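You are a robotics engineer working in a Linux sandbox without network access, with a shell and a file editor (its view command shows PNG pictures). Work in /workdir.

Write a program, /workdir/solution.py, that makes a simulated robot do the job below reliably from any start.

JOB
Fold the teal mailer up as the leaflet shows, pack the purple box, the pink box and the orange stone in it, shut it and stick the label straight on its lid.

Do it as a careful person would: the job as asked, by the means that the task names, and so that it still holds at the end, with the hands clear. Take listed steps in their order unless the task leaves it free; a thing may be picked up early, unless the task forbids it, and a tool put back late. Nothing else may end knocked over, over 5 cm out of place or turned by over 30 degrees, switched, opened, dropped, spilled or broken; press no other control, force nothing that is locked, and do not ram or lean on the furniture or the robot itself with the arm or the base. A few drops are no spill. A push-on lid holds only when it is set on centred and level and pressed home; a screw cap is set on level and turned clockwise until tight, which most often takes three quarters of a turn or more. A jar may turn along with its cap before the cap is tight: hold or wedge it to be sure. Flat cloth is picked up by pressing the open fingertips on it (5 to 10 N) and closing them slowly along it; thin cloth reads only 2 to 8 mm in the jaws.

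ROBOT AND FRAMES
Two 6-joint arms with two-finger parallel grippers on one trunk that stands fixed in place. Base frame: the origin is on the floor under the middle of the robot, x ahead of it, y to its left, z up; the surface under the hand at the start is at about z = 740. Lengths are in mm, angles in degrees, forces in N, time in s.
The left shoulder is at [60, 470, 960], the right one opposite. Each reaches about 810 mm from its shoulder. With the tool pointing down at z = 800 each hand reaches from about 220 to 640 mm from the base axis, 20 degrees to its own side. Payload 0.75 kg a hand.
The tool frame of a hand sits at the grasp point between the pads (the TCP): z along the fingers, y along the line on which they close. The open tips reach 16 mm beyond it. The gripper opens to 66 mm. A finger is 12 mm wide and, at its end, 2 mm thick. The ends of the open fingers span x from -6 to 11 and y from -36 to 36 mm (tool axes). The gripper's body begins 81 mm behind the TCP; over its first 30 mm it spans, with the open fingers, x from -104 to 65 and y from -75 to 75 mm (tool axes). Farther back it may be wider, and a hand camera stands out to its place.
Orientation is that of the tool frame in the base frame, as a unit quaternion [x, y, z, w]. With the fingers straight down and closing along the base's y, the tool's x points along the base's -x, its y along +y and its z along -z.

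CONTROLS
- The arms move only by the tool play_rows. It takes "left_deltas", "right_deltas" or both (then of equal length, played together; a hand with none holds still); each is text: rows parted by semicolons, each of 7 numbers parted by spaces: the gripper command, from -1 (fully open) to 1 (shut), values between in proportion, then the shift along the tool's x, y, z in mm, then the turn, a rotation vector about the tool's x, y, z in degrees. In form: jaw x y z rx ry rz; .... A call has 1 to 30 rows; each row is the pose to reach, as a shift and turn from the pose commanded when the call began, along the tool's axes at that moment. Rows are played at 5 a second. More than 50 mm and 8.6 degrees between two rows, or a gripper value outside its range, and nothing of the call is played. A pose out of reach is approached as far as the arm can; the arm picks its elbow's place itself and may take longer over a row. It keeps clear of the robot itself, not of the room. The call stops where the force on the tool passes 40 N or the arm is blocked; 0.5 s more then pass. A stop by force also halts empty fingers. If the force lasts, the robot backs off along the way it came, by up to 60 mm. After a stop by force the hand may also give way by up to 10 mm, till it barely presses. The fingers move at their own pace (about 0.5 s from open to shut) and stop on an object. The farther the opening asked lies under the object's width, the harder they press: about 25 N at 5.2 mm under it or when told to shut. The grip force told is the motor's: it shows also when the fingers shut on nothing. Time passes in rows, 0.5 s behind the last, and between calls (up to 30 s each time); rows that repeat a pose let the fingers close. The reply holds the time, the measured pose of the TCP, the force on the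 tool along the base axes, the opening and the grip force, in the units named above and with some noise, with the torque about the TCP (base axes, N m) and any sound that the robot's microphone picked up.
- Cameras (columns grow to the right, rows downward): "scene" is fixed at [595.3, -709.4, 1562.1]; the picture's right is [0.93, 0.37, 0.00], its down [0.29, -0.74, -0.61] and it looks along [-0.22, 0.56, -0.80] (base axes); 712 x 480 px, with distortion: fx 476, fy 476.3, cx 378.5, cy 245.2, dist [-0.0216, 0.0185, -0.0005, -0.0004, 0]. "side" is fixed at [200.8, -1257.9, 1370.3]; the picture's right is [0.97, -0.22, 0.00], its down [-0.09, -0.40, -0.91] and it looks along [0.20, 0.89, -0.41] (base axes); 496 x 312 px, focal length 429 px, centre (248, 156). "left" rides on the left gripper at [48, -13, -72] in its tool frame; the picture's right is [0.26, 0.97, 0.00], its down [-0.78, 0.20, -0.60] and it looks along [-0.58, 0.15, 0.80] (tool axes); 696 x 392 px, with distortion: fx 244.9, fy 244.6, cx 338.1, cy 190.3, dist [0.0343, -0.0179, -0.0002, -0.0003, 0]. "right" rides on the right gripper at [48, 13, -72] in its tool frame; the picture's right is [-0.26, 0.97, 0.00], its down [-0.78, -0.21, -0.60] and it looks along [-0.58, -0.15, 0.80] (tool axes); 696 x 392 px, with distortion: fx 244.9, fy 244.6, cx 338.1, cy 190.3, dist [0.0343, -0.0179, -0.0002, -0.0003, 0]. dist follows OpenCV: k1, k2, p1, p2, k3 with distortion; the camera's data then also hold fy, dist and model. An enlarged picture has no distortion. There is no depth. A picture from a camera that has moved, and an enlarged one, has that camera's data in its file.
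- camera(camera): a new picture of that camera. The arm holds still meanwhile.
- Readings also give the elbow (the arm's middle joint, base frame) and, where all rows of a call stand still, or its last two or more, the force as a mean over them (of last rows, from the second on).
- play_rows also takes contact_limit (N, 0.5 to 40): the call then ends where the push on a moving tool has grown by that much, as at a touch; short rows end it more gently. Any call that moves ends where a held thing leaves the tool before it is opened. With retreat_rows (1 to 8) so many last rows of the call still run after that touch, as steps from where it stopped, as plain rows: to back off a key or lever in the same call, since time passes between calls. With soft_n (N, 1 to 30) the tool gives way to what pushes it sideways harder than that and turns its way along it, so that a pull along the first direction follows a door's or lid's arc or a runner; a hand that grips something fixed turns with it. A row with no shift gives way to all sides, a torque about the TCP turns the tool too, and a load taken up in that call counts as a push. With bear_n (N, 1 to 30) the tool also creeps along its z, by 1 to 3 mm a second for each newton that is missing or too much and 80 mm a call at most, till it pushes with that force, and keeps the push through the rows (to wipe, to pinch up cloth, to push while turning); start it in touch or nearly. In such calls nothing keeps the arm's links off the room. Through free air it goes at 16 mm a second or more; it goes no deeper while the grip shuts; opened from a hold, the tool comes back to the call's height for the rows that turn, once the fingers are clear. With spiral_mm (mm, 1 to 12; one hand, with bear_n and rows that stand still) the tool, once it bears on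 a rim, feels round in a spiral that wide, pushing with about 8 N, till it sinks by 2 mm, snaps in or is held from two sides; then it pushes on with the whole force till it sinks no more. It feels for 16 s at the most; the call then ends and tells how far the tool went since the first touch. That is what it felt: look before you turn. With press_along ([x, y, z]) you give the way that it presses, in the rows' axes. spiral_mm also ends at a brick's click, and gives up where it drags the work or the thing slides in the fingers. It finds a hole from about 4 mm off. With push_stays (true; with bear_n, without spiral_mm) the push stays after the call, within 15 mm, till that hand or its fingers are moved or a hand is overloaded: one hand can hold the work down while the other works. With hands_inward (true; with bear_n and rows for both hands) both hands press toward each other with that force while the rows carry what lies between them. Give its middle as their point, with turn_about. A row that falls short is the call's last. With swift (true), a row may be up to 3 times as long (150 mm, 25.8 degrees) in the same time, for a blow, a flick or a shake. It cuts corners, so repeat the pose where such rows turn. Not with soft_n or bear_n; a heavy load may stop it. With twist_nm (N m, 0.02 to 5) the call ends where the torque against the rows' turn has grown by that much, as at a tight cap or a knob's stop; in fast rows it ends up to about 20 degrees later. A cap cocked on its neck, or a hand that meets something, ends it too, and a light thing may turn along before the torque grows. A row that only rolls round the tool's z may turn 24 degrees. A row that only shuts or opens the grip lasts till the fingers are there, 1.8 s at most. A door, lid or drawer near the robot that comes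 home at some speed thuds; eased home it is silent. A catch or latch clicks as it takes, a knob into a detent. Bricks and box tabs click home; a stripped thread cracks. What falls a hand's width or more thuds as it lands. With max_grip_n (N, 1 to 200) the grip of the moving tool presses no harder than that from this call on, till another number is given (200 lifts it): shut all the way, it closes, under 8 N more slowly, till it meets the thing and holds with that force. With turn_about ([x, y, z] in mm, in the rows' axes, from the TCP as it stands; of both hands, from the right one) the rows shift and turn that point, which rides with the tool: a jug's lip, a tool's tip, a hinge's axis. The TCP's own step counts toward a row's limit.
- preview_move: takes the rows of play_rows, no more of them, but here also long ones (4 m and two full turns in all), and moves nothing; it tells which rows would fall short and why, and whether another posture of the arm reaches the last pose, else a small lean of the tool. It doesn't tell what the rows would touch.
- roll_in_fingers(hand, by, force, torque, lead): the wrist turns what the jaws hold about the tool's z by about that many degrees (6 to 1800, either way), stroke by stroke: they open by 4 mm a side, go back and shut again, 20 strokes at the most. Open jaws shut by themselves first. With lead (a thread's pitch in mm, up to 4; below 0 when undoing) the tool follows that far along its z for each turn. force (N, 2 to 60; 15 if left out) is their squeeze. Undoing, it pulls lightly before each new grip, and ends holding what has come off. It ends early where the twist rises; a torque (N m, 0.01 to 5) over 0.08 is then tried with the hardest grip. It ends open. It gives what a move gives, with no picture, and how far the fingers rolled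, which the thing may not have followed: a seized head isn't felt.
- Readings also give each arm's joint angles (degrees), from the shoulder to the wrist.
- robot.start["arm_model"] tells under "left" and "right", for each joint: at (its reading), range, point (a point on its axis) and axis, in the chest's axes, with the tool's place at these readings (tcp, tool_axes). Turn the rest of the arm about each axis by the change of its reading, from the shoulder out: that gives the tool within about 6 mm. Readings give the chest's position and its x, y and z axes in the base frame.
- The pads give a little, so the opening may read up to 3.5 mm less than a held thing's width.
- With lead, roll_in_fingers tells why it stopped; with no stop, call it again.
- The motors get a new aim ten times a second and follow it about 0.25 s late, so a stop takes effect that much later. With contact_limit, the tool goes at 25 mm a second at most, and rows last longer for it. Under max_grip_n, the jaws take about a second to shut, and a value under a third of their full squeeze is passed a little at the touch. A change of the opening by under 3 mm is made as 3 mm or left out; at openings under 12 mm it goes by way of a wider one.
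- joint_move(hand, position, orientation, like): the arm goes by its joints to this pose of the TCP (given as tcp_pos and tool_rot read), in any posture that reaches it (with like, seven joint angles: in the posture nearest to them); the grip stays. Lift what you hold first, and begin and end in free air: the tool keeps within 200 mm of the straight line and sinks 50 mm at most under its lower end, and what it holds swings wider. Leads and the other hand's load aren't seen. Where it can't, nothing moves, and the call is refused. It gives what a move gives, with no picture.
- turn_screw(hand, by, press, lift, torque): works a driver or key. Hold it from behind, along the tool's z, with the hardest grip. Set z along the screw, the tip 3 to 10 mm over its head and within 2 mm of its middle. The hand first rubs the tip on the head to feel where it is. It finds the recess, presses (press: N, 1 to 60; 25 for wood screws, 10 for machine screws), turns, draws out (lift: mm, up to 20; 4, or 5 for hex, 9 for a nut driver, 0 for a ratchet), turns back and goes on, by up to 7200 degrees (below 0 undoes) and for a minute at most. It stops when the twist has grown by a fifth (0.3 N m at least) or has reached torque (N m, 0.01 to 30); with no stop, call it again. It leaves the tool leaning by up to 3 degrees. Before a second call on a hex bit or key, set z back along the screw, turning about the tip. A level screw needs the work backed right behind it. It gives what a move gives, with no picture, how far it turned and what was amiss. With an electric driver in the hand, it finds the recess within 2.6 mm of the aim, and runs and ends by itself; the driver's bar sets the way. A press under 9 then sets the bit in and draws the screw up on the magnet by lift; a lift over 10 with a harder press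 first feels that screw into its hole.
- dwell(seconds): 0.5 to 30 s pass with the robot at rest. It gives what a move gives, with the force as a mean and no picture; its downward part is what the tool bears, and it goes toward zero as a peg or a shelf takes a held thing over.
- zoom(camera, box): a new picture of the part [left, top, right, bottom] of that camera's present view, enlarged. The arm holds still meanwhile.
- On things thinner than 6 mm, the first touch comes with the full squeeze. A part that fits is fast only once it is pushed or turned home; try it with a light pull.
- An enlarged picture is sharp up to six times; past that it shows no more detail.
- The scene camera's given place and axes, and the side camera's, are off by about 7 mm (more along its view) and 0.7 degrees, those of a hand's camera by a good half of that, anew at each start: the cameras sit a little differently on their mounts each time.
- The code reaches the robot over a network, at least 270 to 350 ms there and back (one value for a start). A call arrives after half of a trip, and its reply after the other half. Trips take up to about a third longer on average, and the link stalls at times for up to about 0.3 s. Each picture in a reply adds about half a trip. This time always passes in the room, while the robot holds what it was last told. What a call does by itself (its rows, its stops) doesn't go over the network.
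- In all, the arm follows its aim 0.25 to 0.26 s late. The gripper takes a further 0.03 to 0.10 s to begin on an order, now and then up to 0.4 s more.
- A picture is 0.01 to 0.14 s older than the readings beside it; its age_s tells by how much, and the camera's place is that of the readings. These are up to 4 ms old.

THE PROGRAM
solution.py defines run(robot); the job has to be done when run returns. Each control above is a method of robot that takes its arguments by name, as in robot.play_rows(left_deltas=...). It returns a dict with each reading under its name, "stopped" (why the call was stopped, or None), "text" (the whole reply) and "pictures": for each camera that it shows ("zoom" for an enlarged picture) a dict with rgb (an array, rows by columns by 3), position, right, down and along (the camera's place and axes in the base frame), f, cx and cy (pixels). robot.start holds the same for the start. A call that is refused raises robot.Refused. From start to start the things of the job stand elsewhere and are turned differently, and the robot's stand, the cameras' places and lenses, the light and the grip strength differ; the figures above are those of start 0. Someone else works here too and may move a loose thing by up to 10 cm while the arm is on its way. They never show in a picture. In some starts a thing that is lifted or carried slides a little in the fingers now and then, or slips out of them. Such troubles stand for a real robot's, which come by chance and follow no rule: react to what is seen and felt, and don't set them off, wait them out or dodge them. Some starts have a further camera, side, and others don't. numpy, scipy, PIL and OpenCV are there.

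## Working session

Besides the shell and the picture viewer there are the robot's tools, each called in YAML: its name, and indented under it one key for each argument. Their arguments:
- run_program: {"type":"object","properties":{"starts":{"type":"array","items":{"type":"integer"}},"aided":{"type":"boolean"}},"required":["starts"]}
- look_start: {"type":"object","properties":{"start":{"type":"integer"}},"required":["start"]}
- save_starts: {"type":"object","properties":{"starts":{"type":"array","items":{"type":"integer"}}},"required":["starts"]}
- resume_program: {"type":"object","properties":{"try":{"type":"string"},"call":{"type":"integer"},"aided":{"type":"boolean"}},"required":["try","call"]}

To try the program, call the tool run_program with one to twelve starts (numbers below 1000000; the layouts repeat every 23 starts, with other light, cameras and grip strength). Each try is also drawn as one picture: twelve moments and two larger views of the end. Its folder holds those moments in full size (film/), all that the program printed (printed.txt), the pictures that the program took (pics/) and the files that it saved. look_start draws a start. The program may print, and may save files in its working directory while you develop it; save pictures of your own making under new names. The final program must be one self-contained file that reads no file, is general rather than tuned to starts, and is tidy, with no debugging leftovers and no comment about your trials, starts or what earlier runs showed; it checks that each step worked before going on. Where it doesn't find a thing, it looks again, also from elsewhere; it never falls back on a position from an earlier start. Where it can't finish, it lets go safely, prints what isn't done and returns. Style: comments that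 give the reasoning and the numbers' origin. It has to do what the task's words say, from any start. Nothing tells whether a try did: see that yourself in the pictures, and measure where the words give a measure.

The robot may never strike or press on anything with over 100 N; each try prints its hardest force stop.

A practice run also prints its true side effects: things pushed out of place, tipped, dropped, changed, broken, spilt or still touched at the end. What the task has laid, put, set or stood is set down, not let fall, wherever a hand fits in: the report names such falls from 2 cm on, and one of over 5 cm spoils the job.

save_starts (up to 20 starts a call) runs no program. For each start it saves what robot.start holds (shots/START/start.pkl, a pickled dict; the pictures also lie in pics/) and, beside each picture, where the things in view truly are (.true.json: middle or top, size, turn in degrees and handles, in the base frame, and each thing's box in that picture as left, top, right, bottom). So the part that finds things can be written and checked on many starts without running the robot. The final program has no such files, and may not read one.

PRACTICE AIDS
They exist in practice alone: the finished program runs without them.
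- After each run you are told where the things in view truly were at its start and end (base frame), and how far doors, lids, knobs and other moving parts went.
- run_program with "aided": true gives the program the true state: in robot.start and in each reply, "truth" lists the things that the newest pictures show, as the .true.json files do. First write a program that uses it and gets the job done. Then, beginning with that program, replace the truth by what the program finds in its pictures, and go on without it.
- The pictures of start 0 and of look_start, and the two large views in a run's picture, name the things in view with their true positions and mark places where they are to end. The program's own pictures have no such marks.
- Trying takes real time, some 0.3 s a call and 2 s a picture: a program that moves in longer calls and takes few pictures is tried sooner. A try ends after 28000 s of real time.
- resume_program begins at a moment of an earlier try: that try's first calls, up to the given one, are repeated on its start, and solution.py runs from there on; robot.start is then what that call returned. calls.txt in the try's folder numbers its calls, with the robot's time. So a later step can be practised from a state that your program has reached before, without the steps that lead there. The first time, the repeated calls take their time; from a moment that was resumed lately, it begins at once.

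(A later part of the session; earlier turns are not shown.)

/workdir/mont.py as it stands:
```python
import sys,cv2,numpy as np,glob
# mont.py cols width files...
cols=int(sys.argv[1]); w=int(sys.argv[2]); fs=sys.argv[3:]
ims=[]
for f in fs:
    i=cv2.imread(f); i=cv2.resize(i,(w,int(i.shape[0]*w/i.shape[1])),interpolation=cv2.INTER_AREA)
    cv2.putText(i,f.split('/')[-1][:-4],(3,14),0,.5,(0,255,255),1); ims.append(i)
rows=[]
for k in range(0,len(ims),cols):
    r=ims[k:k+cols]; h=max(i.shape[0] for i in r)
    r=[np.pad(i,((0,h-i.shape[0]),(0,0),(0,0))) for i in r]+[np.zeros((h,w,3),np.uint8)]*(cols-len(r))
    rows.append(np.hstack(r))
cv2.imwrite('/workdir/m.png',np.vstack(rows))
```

run_program:
  starts: [90,91,92,93,94,95]

```text
start 90: the program ran to its end; ended at 1644 s after 579 calls; force stops 0; side effects: none; picture: runs/147_start90/film.png
truly, at the start (base frame, mm): teal mailer middle [319.0, -85.0, 741.0], turned -80.0 degrees; purple box middle [374.0, 215.0, 748.0], turned 131.0 degrees; teal mailer inside top [323.0, -84.0, 743.0], turned -80.0 degrees; pink box middle [237.0, -374.0, 748.0], turned 144.0 degrees; orange stone middle [352.0, -450.0, 749.0], turned -17.0 degrees; label middle [455.0, -327.0, 815.0], turned -90.0 degrees; teal mailer left outer wall middle [298.0, 35.0, 741.0], turned to -0.0 degrees (shut 90.0, open 0.0); teal mailer left wall top middle [292.0, 67.0, 741.0], turned to 0.0 degrees (shut 90.0, open 0.0); teal mailer left front ear middle [220.0, 12.0, 741.0], turned to -0.0 degrees (shut 90.0, open 0.0); teal mailer left back ear middle [378.0, 40.0, 741.0], turned to 0.0 degrees (shut 90.0, open 0.0); teal mailer left inner wall middle [286.0, 99.0, 741.0], turned to 0.0 degrees (shut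 90.0, open 0.0); teal mailer front wall middle [239.0, -99.0, 741.0], turned to 0.0 degrees (shut 90.0, open 0.0); teal mailer back wall middle [400.0, -71.0, 741.0], turned to -0.0 degrees (shut 90.0, open 0.0); teal mailer left lid wing middle [460.0, 45.0, 741.0], turned to 0.0 degrees (shut 90.0, open 0.0); label feeder middle [492.0, -327.0, 777.0], turned -90.0 degrees; teal mailer right inner wall middle [352.0, -269.0, 741.0], turned to 0.0 degrees (shut 90.0, open 0.0)
truly, at the end (base frame, mm): teal mailer middle [388.0, 0.0, 741.0], turned -90.0 degrees; purple box middle [395.0, -4.0, 751.0], turned 89.0 degrees; teal mailer inside top [392.0, 0.0, 743.0], turned -90.0 degrees; pink box middle [394.0, -35.0, 767.0], turned -1.0 degrees; orange stone middle [396.0, 32.0, 768.0], turned -88.0 degrees; label middle [385.0, -21.0, 799.0], turned -91.0 degrees; label feeder middle [487.0, -328.0, 777.0], turned -90.0 degrees; teal mailer right wall top middle [387.0, -90.0, 800.0], turned to 90.0 degrees (shut 90.0, open 0.0); teal mailer left wall top middle [388.0, 90.0, 799.0], turned to 90.6 degrees (shut 90.0, open 0.0); teal mailer right front ear middle [357.0, -90.0, 769.0], turned to 89.4 degrees (shut 90.0, open 0.0); teal mailer right outer wall middle [387.0, -94.0, 771.0], turned to 89.5 degrees (shut 90.0, open 0.0); teal mailer left front ear middle [358.0, 90.0, 769.0], turned to 89.4 degrees (shut 90.0, open 0.0); teal mailer left outer wall middle [388.0, 93.0, 771.0], turned to 89.5 degrees (shut 90.0, open 0.0); teal mailer right inner wall middle [387.0, -87.0, 771.0], turned to 89.3 degrees (shut 90.0, open 0.0); teal mailer right lid wing middle [388.0, -83.0, 776.0], turned to 88.9 degrees (shut 90.0, open 0.0); teal mailer left inner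 wall middle [388.0, 86.0, 771.0], turned to 88.7 degrees (shut 90.0, open 0.0)
truly, parts that move: teal mailer left outer wall turns from 90 (shut) to 0 (open) degrees: -0 at the start, -0 to 90.4 on the way, 89.5 at the end; teal mailer left wall top turns from 90 (shut) to 0 (open) degrees: 0 at the start, -0.4 to 98.8 on the way, 90.6 at the end; teal mailer left front ear turns from 90 (shut) to 0 (open) degrees: -0 at the start, -2.5 to 169.6 on the way, 89.4 at the end; teal mailer left back ear turns from 90 (shut) to 0 (open) degrees: 0 at the start, 0 to 169 on the way, 89.5 at the end; teal mailer left inner wall turns from 90 (shut) to 0 (open) degrees: 0 at the start, -0.3 to 105.1 on the way, 88.7 at the end; teal mailer front wall turns from 90 (shut) to 0 (open) degrees: 0 at the start, 0 to 136.2 on the way, 89.3 at the end; teal mailer back wall turns from 90 (shut) to 0 (open) degrees: -0 at the start, -0.1 to 92.6 on the way, 91.1 at the end; teal mailer left lid wing turns from 90 (shut) to 0 (open) degrees: 0 at the start, 0 to 167.1 on the way, 88.9 at the end
While folding the front: the front has not stayed up.
The mailer is folded, packed, shut and labelled.

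start 91: the program ran to its end; ended at 1564 s after 579 calls; force stops 0; side effects: none; picture: runs/147_start91/film.png
truly, at the start (base frame, mm): teal mailer middle [352.0, -22.0, 741.0], turned -92.0 degrees; purple box middle [481.0, 242.0, 748.0], turned -166.0 degrees; teal mailer inside top [356.0, -22.0, 743.0], turned -92.0 degrees; pink box middle [259.0, -388.0, 748.0], turned -93.0 degrees; orange stone middle [404.0, -512.0, 749.0], turned -100.0 degrees; label middle [342.0, -363.0, 815.0], turned -90.0 degrees; teal mailer left outer wall middle [355.0, 100.0, 741.0], turned to -0.0 degrees (shut 90.0, open 0.0); teal mailer back wall middle [434.0, -24.0, 741.0], turned to -0.0 degrees (shut 90.0, open 0.0); teal mailer front wall middle [271.0, -20.0, 741.0], turned to -0.0 degrees (shut 90.0, open 0.0); teal mailer left back ear middle [435.0, 89.0, 741.0], turned to 0.0 degrees (shut 90.0, open 0.0); teal mailer left front ear middle [275.0, 93.0, 741.0], turned to -0.0 degrees (shut 90.0, open 0.0); teal mailer left wall top middle [356.0, 133.0, 741.0], turned to 0.0 degrees (shut 90.0, open 0.0); label feeder middle [379.0, -364.0, 777.0], turned -90.0 degrees; teal mailer left inner wall middle [357.0, 164.0, 741.0], turned to 0.0 degrees (shut 90.0, open 0.0); teal mailer right outer wall middle [349.0, -145.0, 741.0], turned to -0.0 degrees (shut 90.0, open 0.0); teal mailer lid middle [513.0, -26.0, 741.0], turned to -0.0 degrees (shut 90.0, open 0.0)
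truly, at the end (base frame, mm): teal mailer middle [389.0, 7.0, 741.0], turned -90.0 degrees; purple box middle [397.0, 2.0, 751.0], turned 90.0 degrees; teal mailer inside top [393.0, 7.0, 743.0], turned -90.0 degrees; pink box middle [394.0, -30.0, 767.0], turned -1.0 degrees; label middle [385.0, -11.0, 799.0], turned -90.0 degrees; label feeder middle [380.0, -364.0, 777.0], turned -90.0 degrees; teal mailer left wall top middle [389.0, 97.0, 800.0], turned to 89.1 degrees (shut 90.0, open 0.0); teal mailer right wall top middle [389.0, -84.0, 800.0], turned to 89.0 degrees (shut 90.0, open 0.0); teal mailer left front ear middle [359.0, 97.0, 769.0], turned to 89.4 degrees (shut 90.0, open 0.0); teal mailer left outer wall middle [389.0, 100.0, 771.0], turned to 89.5 degrees (shut 90.0, open 0.0); teal mailer left inner wall middle [389.0, 93.0, 771.0], turned to 90.2 degrees (shut 90.0, open 0.0); teal mailer left lid wing middle [390.0, 89.0, 776.0], turned to 88.9 degrees (shut 90.0, open 0.0); mailer leaflet middle [655.0, -336.0, 873.0], turned -91.0 degrees; teal mailer right front ear middle [359.0, -83.0, 769.0], turned to 89.4 degrees (shut 90.0, open 0.0); teal mailer right outer wall middle [389.0, -87.0, 771.0], turned to 89.5 degrees (shut 90.0, open 0.0); teal mailer left back ear middle [418.0, 97.0, 769.0], turned to 89.5 degrees (shut 90.0, open 0.0)
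truly, parts that move: teal mailer left outer wall turns from 90 (shut) to 0 (open) degrees: -0 at the start, -0 to 90.4 on the way, 89.5 at the end; teal mailer back wall turns from 90 (shut) to 0 (open) degrees: -0 at the start, -0 to 92.6 on the way, 91.1 at the end; teal mailer front wall turns from 90 (shut) to 0 (open) degrees: -0 at the start, -0 to 135 on the way, 89.3 at the end; teal mailer left back ear turns from 90 (shut) to 0 (open) degrees: 0 at the start, 0 to 171.2 on the way, 89.5 at the end; teal mailer left front ear turns from 90 (shut) to 0 (open) degrees: -0 at the start, -1.4 to 169.9 on the way, 89.4 at the end; teal mailer left wall top turns from 90 (shut) to 0 (open) degrees: 0 at the start, -0.3 to 99 on the way, 89.1 at the end; teal mailer left inner wall turns from 90 (shut) to 0 (open) degrees: 0 at the start, -0.2 to 110.4 on the way, 90.2 at the end; teal mailer right outer wall turns from 90 (shut) to 0 (open) degrees: -0 at the start, -0 to 90.4 on the way, 89.5 at the end
The mailer is folded, packed, shut and labelled.

start 92: the program ran to its end; ended at 1538 s after 553 calls; force stops 0; side effects: none; picture: runs/147_start92/film.png
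truly, at the start (base frame, mm): teal mailer middle [381.0, 49.0, 741.0], turned -97.0 degrees; purple box middle [580.0, 199.0, 748.0], turned 20.0 degrees; teal mailer inside top [385.0, 48.0, 743.0], turned -97.0 degrees; pink box middle [355.0, -234.0, 748.0], turned 34.0 degrees; orange stone middle [581.0, -182.0, 749.0], turned 150.0 degrees; label middle [453.0, -355.0, 815.0], turned -90.0 degrees; teal mailer front wall middle [301.0, 59.0, 741.0], turned to -0.0 degrees (shut 90.0, open 0.0); teal mailer left front ear middle [316.0, 171.0, 741.0], turned to -0.0 degrees (shut 90.0, open 0.0); teal mailer left outer wall middle [397.0, 170.0, 741.0], turned to -0.0 degrees (shut 90.0, open 0.0); teal mailer back wall middle [462.0, 38.0, 741.0], turned to -0.0 degrees (shut 90.0, open 0.0); teal mailer right front ear middle [287.0, -53.0, 741.0], turned to -0.0 degrees (shut 90.0, open 0.0); teal mailer right outer wall middle [365.0, -73.0, 741.0], turned to -0.0 degrees (shut 90.0, open 0.0); teal mailer left wall top middle [401.0, 202.0, 741.0], turned to 0.0 degrees (shut 90.0, open 0.0); teal mailer right inner wall middle [357.0, -136.0, 741.0], turned to 0.0 degrees (shut 90.0, open 0.0); teal mailer left back ear middle [475.0, 150.0, 741.0], turned to 0.0 degrees (shut 90.0, open 0.0); teal mailer right wall top middle [361.0, -105.0, 741.0], turned to 0.0 degrees (shut 90.0, open 0.0)
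truly, at the end (base frame, mm): teal mailer middle [389.0, 3.0, 741.0], turned -90.0 degrees; purple box middle [397.0, -3.0, 751.0], turned -90.0 degrees; teal mailer inside top [393.0, 3.0, 743.0], turned -90.0 degrees; pink box middle [395.0, -32.0, 767.0], turned 179.0 degrees; orange stone middle [397.0, 35.0, 768.0], turned 85.0 degrees; label middle [388.0, -15.0, 799.0], turned -92.0 degrees; label feeder middle [490.0, -355.0, 777.0], turned -90.0 degrees; teal mailer right wall top middle [390.0, -87.0, 800.0], turned to 88.1 degrees (shut 90.0, open 0.0); teal mailer left wall top middle [389.0, 94.0, 800.0], turned to 89.1 degrees (shut 90.0, open 0.0); teal mailer right front ear middle [360.0, -87.0, 769.0], turned to 89.4 degrees (shut 90.0, open 0.0); teal mailer right outer wall middle [390.0, -90.0, 771.0], turned to 89.5 degrees (shut 90.0, open 0.0); teal mailer left front ear middle [359.0, 93.0, 769.0], turned to 89.4 degrees (shut 90.0, open 0.0); teal mailer left outer wall middle [389.0, 97.0, 771.0], turned to 89.5 degrees (shut 90.0, open 0.0); teal mailer right inner wall middle [390.0, -83.0, 771.0], turned to 91.2 degrees (shut 90.0, open 0.0); teal mailer right lid wing middle [391.0, -79.0, 776.0], turned to 88.9 degrees (shut 90.0, open 0.0); teal mailer left inner wall middle [389.0, 90.0, 771.0], turned to 90.2 degrees (shut 90.0, open 0.0)
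truly, parts that move: teal mailer front wall turns from 90 (shut) to 0 (open) degrees: -0 at the start, -0 to 134.3 on the way, 89.3 at the end; teal mailer left front ear turns from 90 (shut) to 0 (open) degrees: -0 at the start, -0.8 to 168.6 on the way, 89.4 at the end; teal mailer left outer wall turns from 90 (shut) to 0 (open) degrees: -0 at the start, -0 to 90.4 on the way, 89.5 at the end; teal mailer back wall turns from 90 (shut) to 0 (open) degrees: -0 at the start, -0.1 to 92.6 on the way, 91.1 at the end; teal mailer right front ear turns from 90 (shut) to 0 (open) degrees: -0 at the start, -0.8 to 166.3 on the way, 89.4 at the end; teal mailer right outer wall turns from 90 (shut) to 0 (open) degrees: -0 at the start, -0 to 90.4 on the way, 89.5 at the end; teal mailer left wall top turns from 90 (shut) to 0 (open) degrees: 0 at the start, -0.2 to 99 on the way, 89.1 at the end; teal mailer right inner wall turns from 90 (shut) to 0 (open) degrees: 0 at the start, 0 to 111.8 on the way, 91.2 at the end
The mailer is folded, packed, shut and labelled.

start 93: the program ran to its end; ended at 1600 s after 570 calls; force stops 0; side effects: none; picture: runs/147_start93/film.png
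truly, at the start (base frame, mm): teal mailer middle [351.0, 30.0, 741.0], turned -58.0 degrees; purple box middle [395.0, 362.0, 748.0], turned -48.0 degrees; teal mailer inside top [354.0, 32.0, 743.0], turned -58.0 degrees; pink box middle [281.0, -380.0, 748.0], turned -35.0 degrees; orange stone middle [314.0, -218.0, 749.0], turned 92.0 degrees; label middle [472.0, -249.0, 815.0], turned -108.0 degrees; teal mailer back wall middle [421.0, 73.0, 741.0], turned to -0.0 degrees (shut 90.0, open 0.0); teal mailer left outer wall middle [287.0, 135.0, 741.0], turned to -0.0 degrees (shut 90.0, open 0.0); teal mailer front wall middle [282.0, -12.0, 741.0], turned to -0.0 degrees (shut 90.0, open 0.0); teal mailer left back ear middle [360.0, 168.0, 741.0], turned to 0.0 degrees (shut 90.0, open 0.0); teal mailer left front ear middle [224.0, 84.0, 741.0], turned to -0.0 degrees (shut 90.0, open 0.0); teal mailer left wall top middle [270.0, 162.0, 741.0], turned to 0.0 degrees (shut 90.0, open 0.0); label feeder middle [507.0, -260.0, 777.0], turned -108.0 degrees; teal mailer lid middle [489.0, 115.0, 741.0], turned to -0.0 degrees (shut 90.0, open 0.0); teal mailer right outer wall middle [415.0, -74.0, 741.0], turned to -0.0 degrees (shut 90.0, open 0.0); teal mailer right back ear middle [478.0, -24.0, 741.0], turned to 0.0 degrees (shut 90.0, open 0.0)
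truly, at the end (base frame, mm): teal mailer middle [382.0, 20.0, 741.0], turned -91.0 degrees; purple box middle [391.0, 16.0, 751.0], turned -91.0 degrees; teal mailer inside top [386.0, 20.0, 743.0], turned -91.0 degrees; pink box middle [390.0, -15.0, 767.0], turned 179.0 degrees; orange stone middle [391.0, 50.0, 768.0], turned 87.0 degrees; label middle [379.0, -3.0, 799.0], turned -92.0 degrees; label feeder middle [507.0, -260.0, 777.0], turned -108.0 degrees; teal mailer left wall top middle [383.0, 110.0, 800.0], turned to 90.2 degrees (shut 90.0, open 0.0); teal mailer left front ear middle [353.0, 110.0, 769.0], turned to 89.4 degrees (shut 90.0, open 0.0); teal mailer left outer wall middle [383.0, 113.0, 771.0], turned to 89.5 degrees (shut 90.0, open 0.0); teal mailer left inner wall middle [383.0, 106.0, 771.0], turned to 89.1 degrees (shut 90.0, open 0.0); teal mailer left lid wing middle [384.0, 102.0, 776.0], turned to 88.9 degrees (shut 90.0, open 0.0); teal mailer left back ear middle [412.0, 109.0, 769.0], turned to 89.5 degrees (shut 90.0, open 0.0); teal mailer right wall top middle [380.0, -71.0, 800.0], turned to 88.7 degrees (shut 90.0, open 0.0); teal mailer right front ear middle [350.0, -70.0, 769.0], turned to 89.4 degrees (shut 90.0, open 0.0); teal mailer right outer wall middle [380.0, -74.0, 771.0], turned to 89.5 degrees (shut 90.0, open 0.0)
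truly, parts that move: teal mailer back wall turns from 90 (shut) to 0 (open) degrees: -0 at the start, -0.1 to 92.6 on the way, 91.1 at the end; teal mailer left outer wall turns from 90 (shut) to 0 (open) degrees: -0 at the start, -0 to 90.4 on the way, 89.5 at the end; teal mailer front wall turns from 90 (shut) to 0 (open) degrees: -0 at the start, -0 to 129.9 on the way, 89.3 at the end; teal mailer left back ear turns from 90 (shut) to 0 (open) degrees: 0 at the start, 0 to 171.8 on the way, 89.5 at the end; teal mailer left front ear turns from 90 (shut) to 0 (open) degrees: -0 at the start, -0 to 172 on the way, 89.4 at the end; teal mailer left wall top turns from 90 (shut) to 0 (open) degrees: 0 at the start, -0.5 to 97.2 on the way, 90.2 at the end; teal mailer lid turns from 90 (shut) to 0 (open) degrees: -0 at the start, -3.9 to 91.5 on the way, 91.5 at the end; teal mailer right outer wall turns from 90 (shut) to 0 (open) degrees: -0 at the start, -0.2 to 90.4 on the way, 89.5 at the end
The mailer is folded, packed, shut and labelled.

start 94: the program ran to its end; ended at 1758 s after 614 calls; force stops 0; side effects: none; picture: runs/147_start94/film.png
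truly, at the start (base frame, mm): teal mailer middle [399.0, 60.0, 741.0], turned -20.0 degrees; purple box middle [297.0, 378.0, 748.0], turned 162.0 degrees; teal mailer inside top [400.0, 63.0, 743.0], turned -20.0 degrees; pink box middle [260.0, -95.0, 748.0], turned 17.0 degrees; orange stone middle [294.0, -320.0, 749.0], turned 62.0 degrees; label middle [443.0, -296.0, 815.0], turned -88.0 degrees; teal mailer left outer wall middle [284.0, 102.0, 741.0], turned to -0.0 degrees (shut 90.0, open 0.0); teal mailer left back ear middle [320.0, 174.0, 741.0], turned to 0.0 degrees (shut 90.0, open 0.0); teal mailer left wall top middle [253.0, 113.0, 741.0], turned to 0.0 degrees (shut 90.0, open 0.0); teal mailer back wall middle [427.0, 136.0, 741.0], turned to -0.0 degrees (shut 90.0, open 0.0); teal mailer left front ear middle [265.0, 23.0, 741.0], turned to -0.0 degrees (shut 90.0, open 0.0); teal mailer front wall middle [371.0, -17.0, 741.0], turned to -0.0 degrees (shut 90.0, open 0.0); teal mailer left inner wall middle [224.0, 124.0, 741.0], turned to 0.0 degrees (shut 90.0, open 0.0); label feeder middle [480.0, -294.0, 777.0], turned -88.0 degrees; teal mailer left lid wing middle [358.0, 247.0, 741.0], turned to 0.0 degrees (shut 90.0, open 0.0); teal mailer lid middle [454.0, 211.0, 741.0], turned to -0.0 degrees (shut 90.0, open 0.0)
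truly, at the end (base frame, mm): teal mailer middle [380.0, -1.0, 741.0], turned -93.0 degrees; purple box middle [389.0, -1.0, 751.0], turned -90.0 degrees; teal mailer inside top [384.0, -1.0, 743.0], turned -93.0 degrees; pink box middle [384.0, -38.0, 767.0], turned 177.0 degrees; orange stone middle [389.0, 26.0, 768.0], turned -93.0 degrees; label middle [377.0, -22.0, 799.0], turned -94.0 degrees; label feeder middle [475.0, -296.0, 777.0], turned -88.0 degrees; teal mailer left wall top middle [384.0, 89.0, 800.0], turned to 90.0 degrees (shut 90.0, open 0.0); teal mailer right wall top middle [375.0, -91.0, 800.0], turned to 87.0 degrees (shut 90.0, open 0.0); teal mailer left front ear middle [354.0, 90.0, 769.0], turned to 89.4 degrees (shut 90.0, open 0.0); teal mailer left outer wall middle [384.0, 92.0, 771.0], turned to 89.5 degrees (shut 90.0, open 0.0); teal mailer right front ear middle [346.0, -90.0, 769.0], turned to 89.4 degrees (shut 90.0, open 0.0); teal mailer right outer wall middle [375.0, -94.0, 771.0], turned to 89.5 degrees (shut 90.0, open 0.0); teal mailer left inner wall middle [383.0, 85.0, 771.0], turned to 89.3 degrees (shut 90.0, open 0.0); teal mailer left lid wing middle [384.0, 81.0, 776.0], turned to 90.0 degrees (shut 90.0, open 0.0); teal mailer right inner wall middle [376.0, -87.0, 771.0], turned to 92.3 degrees (shut 90.0, open 0.0)
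truly, parts that move: teal mailer left outer wall turns from 90 (shut) to 0 (open) degrees: -0 at the start, -0 to 90.4 on the way, 89.5 at the end; teal mailer left back ear turns from 90 (shut) to 0 (open) degrees: 0 at the start, 0 to 172 on the way, 89.5 at the end; teal mailer left wall top turns from 90 (shut) to 0 (open) degrees: 0 at the start, 0 to 98.8 on the way, 90 at the end; teal mailer back wall turns from 90 (shut) to 0 (open) degrees: -0 at the start, -0.1 to 92.6 on the way, 91.1 at the end; teal mailer left front ear turns from 90 (shut) to 0 (open) degrees: -0 at the start, -4.2 to 171.7 on the way, 89.4 at the end; teal mailer front wall turns from 90 (shut) to 0 (open) degrees: -0 at the start, -0 to 137.4 on the way, 89.3 at the end; teal mailer left inner wall turns from 90 (shut) to 0 (open) degrees: 0 at the start, 0 to 110.2 on the way, 89.3 at the end; teal mailer left lid wing turns from 90 (shut) to 0 (open) degrees: 0 at the start, 0 to 172 on the way, 90 at the end
While folding the back ear R: the pink box is not in the jaws.
While folding the front: the front has not stayed up.
The mailer is folded, packed, shut and labelled.

start 95: the program ran to its end; ended at 1434 s after 483 calls; force stops 0; side effects: none; picture: runs/147_start95/film.png
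truly, at the start (base frame, mm): teal mailer middle [376.0, 25.0, 741.0], turned -98.0 degrees; purple box middle [508.0, 326.0, 748.0], turned 2.0 degrees; teal mailer inside top [380.0, 25.0, 743.0], turned -98.0 degrees; pink box middle [448.0, -295.0, 748.0], turned 95.0 degrees; orange stone middle [545.0, -173.0, 749.0], turned -21.0 degrees; label middle [529.0, -357.0, 815.0], turned -110.0 degrees; teal mailer front wall middle [296.0, 37.0, 741.0], turned to -0.0 degrees (shut 90.0, open 0.0); teal mailer left front ear middle [312.0, 148.0, 741.0], turned to -0.0 degrees (shut 90.0, open 0.0); teal mailer right inner wall middle [351.0, -159.0, 741.0], turned to 0.0 degrees (shut 90.0, open 0.0); teal mailer left outer wall middle [393.0, 147.0, 741.0], turned to -0.0 degrees (shut 90.0, open 0.0); teal mailer right wall top middle [355.0, -128.0, 741.0], turned to 0.0 degrees (shut 90.0, open 0.0); teal mailer left wall top middle [397.0, 179.0, 741.0], turned to 0.0 degrees (shut 90.0, open 0.0); teal mailer back wall middle [457.0, 14.0, 741.0], turned to -0.0 degrees (shut 90.0, open 0.0); teal mailer right back ear middle [440.0, -97.0, 741.0], turned to 0.0 degrees (shut 90.0, open 0.0); label feeder middle [564.0, -370.0, 777.0], turned -110.0 degrees; teal mailer left back ear middle [471.0, 126.0, 741.0], turned to 0.0 degrees (shut 90.0, open 0.0)
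truly, at the end (base frame, mm): teal mailer middle [413.0, 68.0, 741.0], turned -88.0 degrees; purple box middle [423.0, 63.0, 751.0], turned -88.0 degrees; teal mailer inside top [417.0, 69.0, 743.0], turned -88.0 degrees; pink box middle [420.0, 33.0, 767.0], turned -180.0 degrees; orange stone middle [392.0, 95.0, 789.0], turned -90.0 degrees; label middle [529.0, -357.0, 815.0], turned -110.0 degrees; teal mailer left lid wing middle [465.0, 173.0, 851.0], turned to 1.3 degrees (shut 90.0, open 0.0); teal mailer left wall top middle [411.0, 159.0, 800.0], turned to 87.0 degrees (shut 90.0, open 0.0); teal mailer left front ear middle [381.0, 158.0, 769.0], turned to 89.4 degrees (shut 90.0, open 0.0); teal mailer left outer wall middle [411.0, 162.0, 771.0], turned to 89.5 degrees (shut 90.0, open 0.0); teal mailer left inner wall middle [411.0, 155.0, 771.0], turned to 92.3 degrees (shut 90.0, open 0.0); label feeder middle [564.0, -370.0, 777.0], turned -110.0 degrees; teal mailer left back ear middle [441.0, 159.0, 769.0], turned to 89.4 degrees (shut 90.0, open 0.0); teal mailer tuck flap middle [471.0, 70.0, 927.0], turned to 0.1 degrees (shut 90.0, open 0.0); teal mailer lid middle [469.0, 70.0, 850.0], turned to -1.3 degrees (shut 90.0, open 0.0); teal mailer front wall middle [361.0, 67.0, 770.0], turned to 89.5 degrees (shut 90.0, open 0.0)
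truly, parts that move: teal mailer front wall turns from 90 (shut) to 0 (open) degrees: -0 at the start, -0 to 133.5 on the way, 89.5 at the end; teal mailer left front ear turns from 90 (shut) to 0 (open) degrees: -0 at the start, -0 to 172 on the way, 89.4 at the end; teal mailer right inner wall turns from 90 (shut) to 0 (open) degrees: 0 at the start, 0 to 109.7 on the way, 89.6 at the end; teal mailer left outer wall turns from 90 (shut) to 0 (open) degrees: -0 at the start, -0 to 90.4 on the way, 89.5 at the end; teal mailer right wall top turns from 90 (shut) to 0 (open) degrees: 0 at the start, 0 to 97.9 on the way, 89.7 at the end; teal mailer left wall top turns from 90 (shut) to 0 (open) degrees: 0 at the start, 0 to 98.3 on the way, 87 at the end; teal mailer back wall turns from 90 (shut) to 0 (open) degrees: -0 at the start, -0.1 to 92.6 on the way, 89.3 at the end; teal mailer right back ear turns from 90 (shut) to 0 (open) degrees: 0 at the start, 0 to 168.3 on the way, 89.4 at the end
While packing the orange stone: the right arm stopped short: stopped in row 4 (right hand): the held thing left the tool; the commanded pose is now the measured one.
While packing the orange stone: the hands have no room at the orange stone.
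While packing the orange stone: the hands have no room at the orange stone.
While packing the orange stone: the hands have no room at the orange stone.
While packing the orange stone: the hands have no room at the orange stone.
While packing the orange stone: the hands have no room at the orange stone.
While packing the orange stone: the hands have no room at the orange stone.
While packing the orange stone: the hands have no room at the orange stone.
Not done: packing the orange stone; placing the packed tray; folding the lid's right wing; folding the lid's left wing; folding the flap; shutting the lid; laying the label on the lid; pressing the label on.
```

View /workdir/runs/147_start95/film.png

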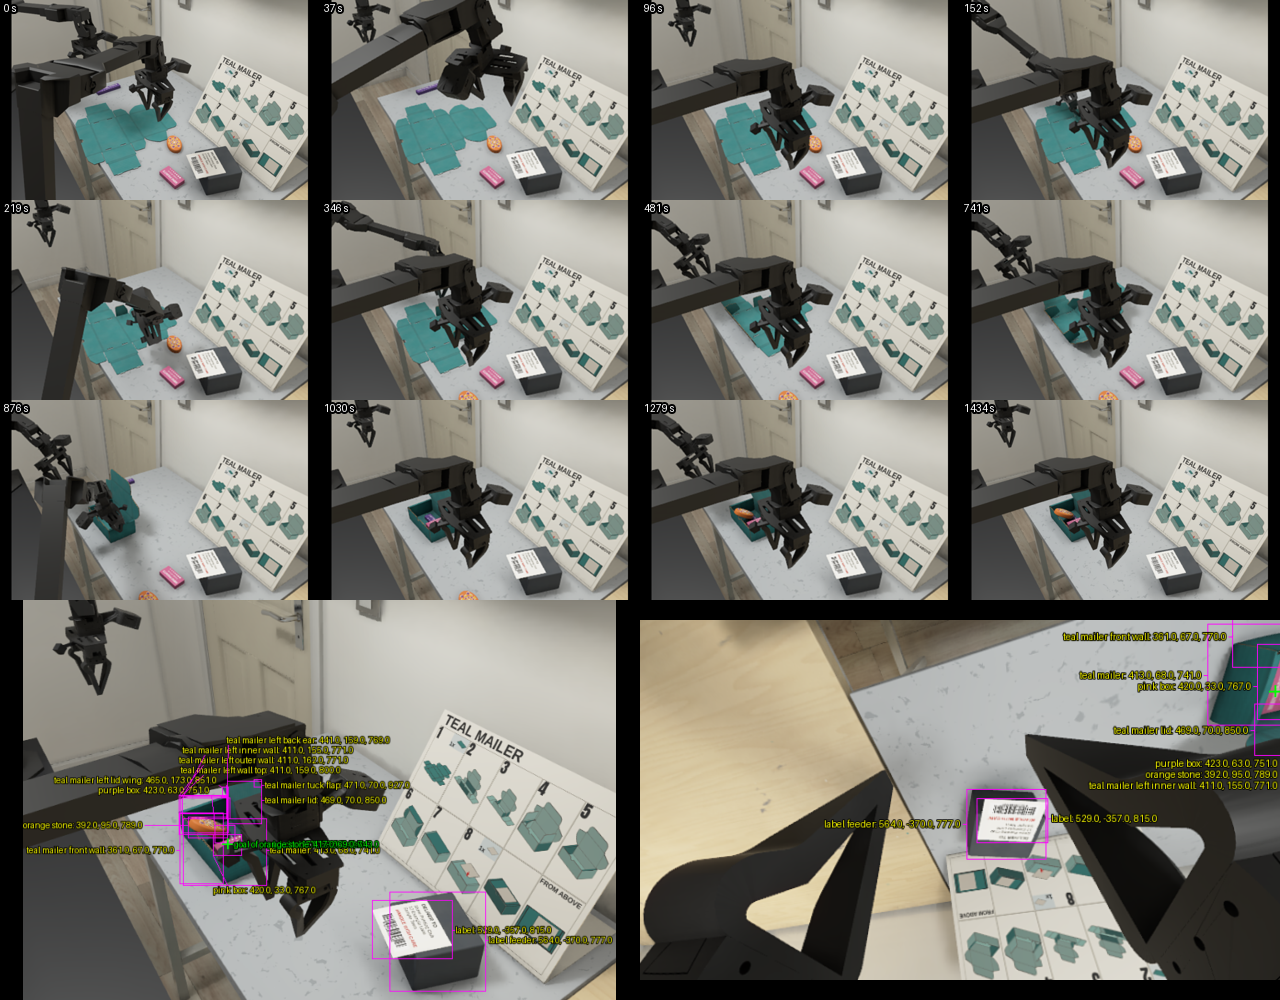

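```bash
cd /workdir; ls runs/147_start95 runs/147_start95/pics | tail -40; sed -n '380,440p' runs/147_start95/calls.txt | cut -c1-220; cat fin.py
```

```text
479_left.json
479_left.png
481_left.json
481_left.png
487_left.json
487_left.png
489_right.json
489_right.png
492_left.json
492_left.png
495_left.json
495_left.png
497_left.json
497_left.png
503_left.json
503_left.png
505_right.json
505_right.png
508_left.json
508_left.png
511_left.json
511_left.png
516_left.json
516_left.png
518_right.json
518_right.png
521_left.json
521_left.png
524_left.json
524_left.png
529_left.json
529_left.png
531_right.json
531_right.png
534_left.json
534_left.png
537_left.json
537_left.png
539_left.json
539_left.png
380 1039.8 s play_rows
381 1040.1 s camera
382 1042.2 s play_rows
383 1043.5 s play_rows
384 1045.0 s play_rows
385 1047.4 s play_rows
386 1049.3 s play_rows
387 1056.3 s play_rows
388 1057.9 s play_rows
389 1061.0 s play_rows
390 1062.0 s joint_move
391 1063.1 s joint_move
392 1066.1 s play_rows
393 1072.0 s play_rows
394 1075.8 s play_rows
395 1076.1 s camera
396 1080.4 s play_rows
397 1080.8 s camera
398 1085.3 s play_rows
399 1090.6 s play_rows
400 1091.0 s camera
401 1102.4 s play_rows
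402 1102.8 s camera
403 1110.7 s play_rows
404 1117.6 s play_rows
405 1122.1 s play_rows
406 1125.8 s play_rows
407 1126.4 s camera
408 1130.7 s play_rows
409 1131.1 s camera
410 1135.5 s play_rows
411 1140.3 s play_rows
412 1140.7 s camera
413 1150.2 s play_rows
414 1150.6 s camera
415 1158.2 s play_rows
416 1162.9 s play_rows
417 1166.7 s play_rows
418 1167.0 s camera
419 1171.3 s play_rows
420 1171.7 s camera
421 1176.1 s play_rows
422 1181.3 s play_rows
423 1181.6 s camera
424 1193.3 s play_rows
425 1193.6 s camera
426 1201.7 s play_rows
427 1208.5 s play_rows
428 1213.0 s play_rows
429 1216.7 s play_rows
430 1217.0 s camera
431 1221.4 s play_rows
432 1221.7 s camera
433 1226.2 s play_rows
434 1230.8 s play_rows
435 1231.1 s camera
436 1244.3 s play_rows
437 1249.8 s play_rows
438 1250.1 s camera
439 1256.8 s play_rows
440 1257.2 s camera
"""close views of the end of every try of a run"""
import sys,glob,cv2,numpy as np
ims=[]
for n in sys.argv[1:]:
  for d in sorted(glob.glob(f'/workdir/runs/{n}_*')):
    row=[]
    for f in (sorted(glob.glob(d+'/pics/*.png'))[-1], sorted(glob.glob(d+'/film/*.png'))[-1]):
        im=cv2.imread(f); b,g,r=[im[...,k].astype(float) for k in range(3)]
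        m=(((0.7*g+0.3*b-r)/(g+r+30))>0.15).astype(np.uint8); m=cv2.morphologyEx(m,cv2.MORPH_CLOSE,np.ones((9,9),np.uint8))
        k,lab,st,c=cv2.connectedComponentsWithStats(m); i=1+st[1:,4].argmax(); x,y,w,h=st[i,:4]; s=int(max(w,h*4/3)*0.62); cx,cy=x+w/2,y+h/2
        M=np.array([[160/s,0,160-cx*160/s],[0,160/s,120-cy*160/s]]); row.append(cv2.warpAffine(im,M,(320,240),flags=cv2.INTER_CUBIC))
    im=np.hstack(row); cv2.putText(im,d.split('start')[-1],(4,18),0,0.6,(0,0,255),2); ims.append(im)
ims+=[ims[0]*0]*(len(ims)%2)
cv2.imwrite('/workdir/m.png',np.vstack([np.hstack(ims[k:k+2]) for k in range(0,len(ims),2)]))
```

```bash
cd /workdir; ls runs/147_start95/pics/*.png | awk -F/ '{print $NF}' | tr '\n' ' ' | cut -c900-2000; echo; sed -n '368,392p' runs/147_start95/calls.txt; ls runs/147_start95
```

```text
.png 423_left.png 426_right.png 429_left.png 433_right.png 435_right.png 449_left.png 451_right.png 455_left.png 457_left.png 462_left.png 464_right.png 467_left.png 470_left.png 474_left.png 476_right.png 479_left.png 481_left.png 487_left.png 489_right.png 492_left.png 495_left.png 497_left.png 503_left.png 505_right.png 508_left.png 511_left.png 516_left.png 518_right.png 521_left.png 524_left.png 529_left.png 531_right.png 534_left.png 537_left.png 539_left.png 

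368 1001.6 s play_rows
369 1005.3 s play_rows
370 1005.6 s camera
371 1012.8 s play_rows
372 1014.4 s play_rows
373 1014.8 s camera
374 1019.2 s play_rows
375 1024.2 s play_rows
376 1024.5 s camera
377 1029.8 s play_rows
378 1032.8 s play_rows
379 1033.1 s camera
380 1039.8 s play_rows
381 1040.1 s camera
382 1042.2 s play_rows
383 1043.5 s play_rows
384 1045.0 s play_rows
385 1047.4 s play_rows
386 1049.3 s play_rows
387 1056.3 s play_rows
388 1057.9 s play_rows
389 1061.0 s play_rows
390 1062.0 s joint_move
391 1063.1 s joint_move
392 1066.1 s play_rows
calls.txt
film
film.png
pics
printed.txt
solution.py
```

```bash
cd /workdir; python3 fin.py 147
```

```text
(no output)
```

View /workdir/m.png

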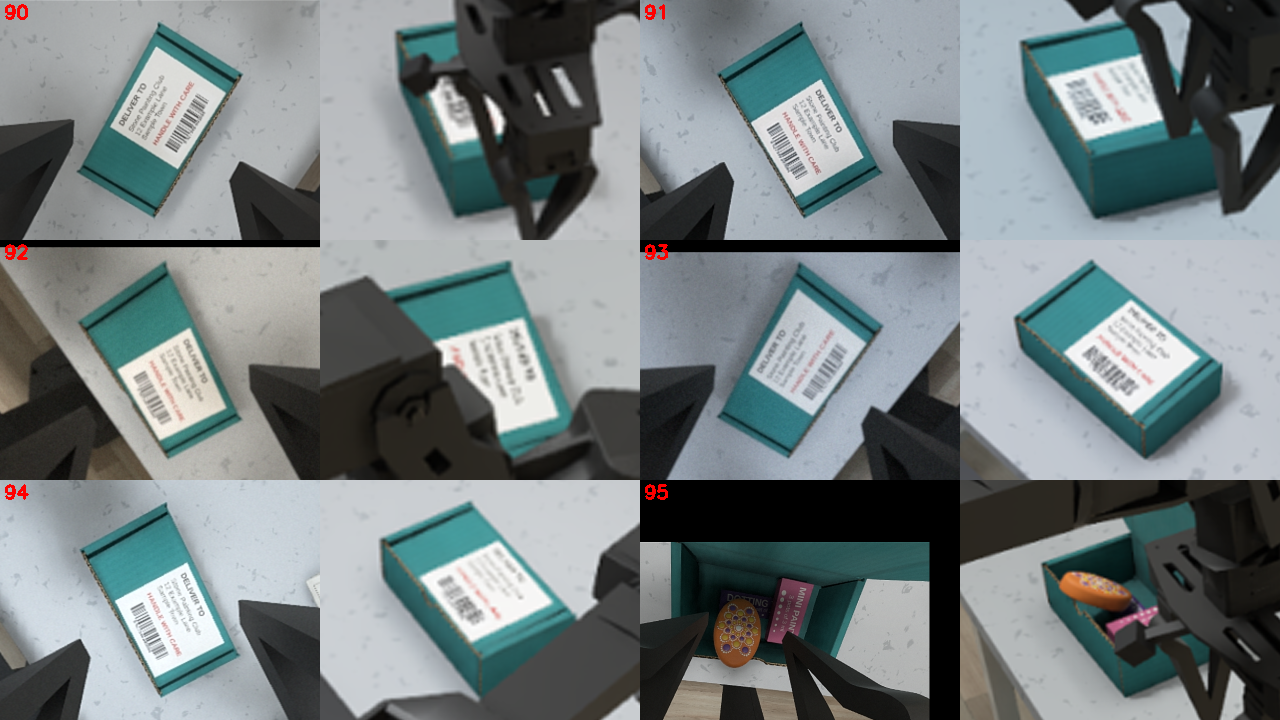

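```bash
cd /workdir; sed -n 120,200p src/z_dev.py; python3 mont.py 2 640 runs/147_start95/pics/433_right.png runs/147_start95/pics/435_right.png runs/147_start95/pics/449_left.png runs/147_start95/pics/455_left.png
```

```text
    return r
@hook(Porter,'shift')
def _(old,J,name,berth): log('   ',J.n,'shift',name,J.things[name].middle[:2].round(),'->',berth.middle[:2].round()); old(J,name,berth)
@hook(Porter,'shove')
def _(old,J,name): log('   ',J.n,'shove',name); old(J,name)
@hook(Mover,'carry')
def _(old,J,goal): log('   ',J.n,'carry',pose(J.mailer),'->',pose(goal)); old(J,goal)
@hook(Mover,'take_hold')
def _(old,J,side,*a):
    try: old(J,side,*a)
    finally:
        if 'take_hold' in TRACE or sys._getframe(2).f_code.co_name=='carry': log('   ',J.n,'hold',side,J.mailer.local(J.arms[side].tip()[0]).round(),J.arms[side].opening)
@hook(Mover,'staged')
def _(old,J,plan,purpose,*a):
    costs=[]
    def p(m):
        r=plan(m)
        if m is J.mailer: costs.append(f'{r[0]:.0f}'+(r[1][0] if len(r)>1 and isinstance(r[1],str) else ''))
        return r
    try: return old(J,p,purpose,*a)
    finally: log('   ',J.n,'plan',purpose,*costs)
@hook(None,'find_stuck_label')
def _(old,view,m):
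    th,sc=old(view,m); t=getattr(JOB,'truth',{}).get('label'); log('   ',JOB.n,'stuck',m.local(th.middle),round(wrap(th.yaw-m.yaw),1),round(sc,2),pose(m),true_tray(JOB),t and (m.local(vec(*t['centre'])).round(),round(wrap(t['yaw']-m.yaw),1))); dump(JOB,'stuck',views=[view],mailer=m); return th,sc
@hook(Labeller,'spot_label')
def _(old,J):
    before=J.things['label']; old(J); t=getattr(J,'truth',{}).get('label'); th=J.things['label']
    log('   ',J.n,'label',(th.middle-before.middle).round(),t and ((th.middle-t['centre']).round(1),round(wrap(th.yaw-t['yaw']),1)))
@hook(Job,'withdraw')
def _(old,J):
    e=sys.exc_info()[1]
    if e:
        log('  TROUBLE',J.n,e,[f.name for f in traceback.extract_tb(e.__traceback__) if f.name not in ('_','<lambda>','attempt')]); snap(J,'trouble'); J.troubles=getattr(J,'troubles',0)+1
        if J.troubles>=MOST: raise Enough
    old(J)
class Enough(Exception): pass
MOST=99
def dev(robot,start=None,until=99,most=99,watch='',trace=''):
    """start: 'NNN_startN/K' resumes at step K"""
    global JOB,MOST; MOST=most; WATCH.update(watch.split()); TRACE.update(trace.split())
    first=int(start.split('/')[1]) if start else 0
    J=JOB=restore(robot,start.replace('/','/ck_')+'.pkl') if start else Job(robot); J.n=getattr(J,'n',0); J.troubles=0
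    if start and 'DRY' not in globals():
        for s,a in J.arms.items(): a.take(robot.start)
    try:
        for k,step in list(enumerate(J.steps()))[first:until]:
            save(J,k); log(f'STEP {k} @{J.n} {step[0]} t={J.reply.get("t",0):.0f} cpu={time.process_time():.0f}')
            if not J.attempt(*step): log('GAVE UP'); return J
        save(J,k+1); log(f'END {k+1} @{J.n}'); J.withdraw()
    except Enough: pass
    except Exception as e: log('CRASH Error',repr(e),[f'{f.name}:{f.lineno}' for f in traceback.extract_tb(e.__traceback__)][-7:],traceback.extract_tb(e.__traceback__)[-1].line)
    return J
@hook(Folder,'brace')
def _(old,J,side,*a): old(J,side,*a); J.holder=side; save(J,'r'); log(f'BRACED @{J.n} {side}')
@hook(Folder,'bend_back')
def _(old,J): old(J); save(J,'b'); log(f'BENT @{J.n}')
def pick(robot,*paths):
    """the checkpoint that matches robot.start"""
    global JOB
    def miss(p):
        J=restore(robot,p); return sum(np.linalg.norm(a.tcp-robot.start[s+'_tcp_pos']) for s,a in J.arms.items())
    import glob
    paths=[q[len('/workdir/runs/'):] for p in paths for q in glob.glob('/workdir/runs/'+p)]
    p=min(paths,key=miss); log('picked',p,round(miss(p),1)); J=JOB=restore(robot,p); J.path=p
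    for s,a in J.arms.items(): a.take(robot.start)
    return J
def rejoin(robot,path):
    """a checkpoint from an earlier moment, with the arms as they stand now (in free air)"""
    global JOB
    J=JOB=restore(robot,path)
    for s,a in J.arms.items():
        a.take(robot.start); a.q_aim,a.q_command=a.q.copy(),a.q+a.lead(a.q,np.zeros(6)); a.command=a.chain(a.q_command)[:2]; a.jaw=jaw_for(a.opening); J.anchor(s)
    return J
def told(J):
    snap(J,'t'); T=J.truth; log(*[f"{SHORT[k]}{T[v]['now']:.0f}" for k,v in TN.items() if v in T and T[v]['n']==J.n and abs(T[v].get('now',0))>3])
```

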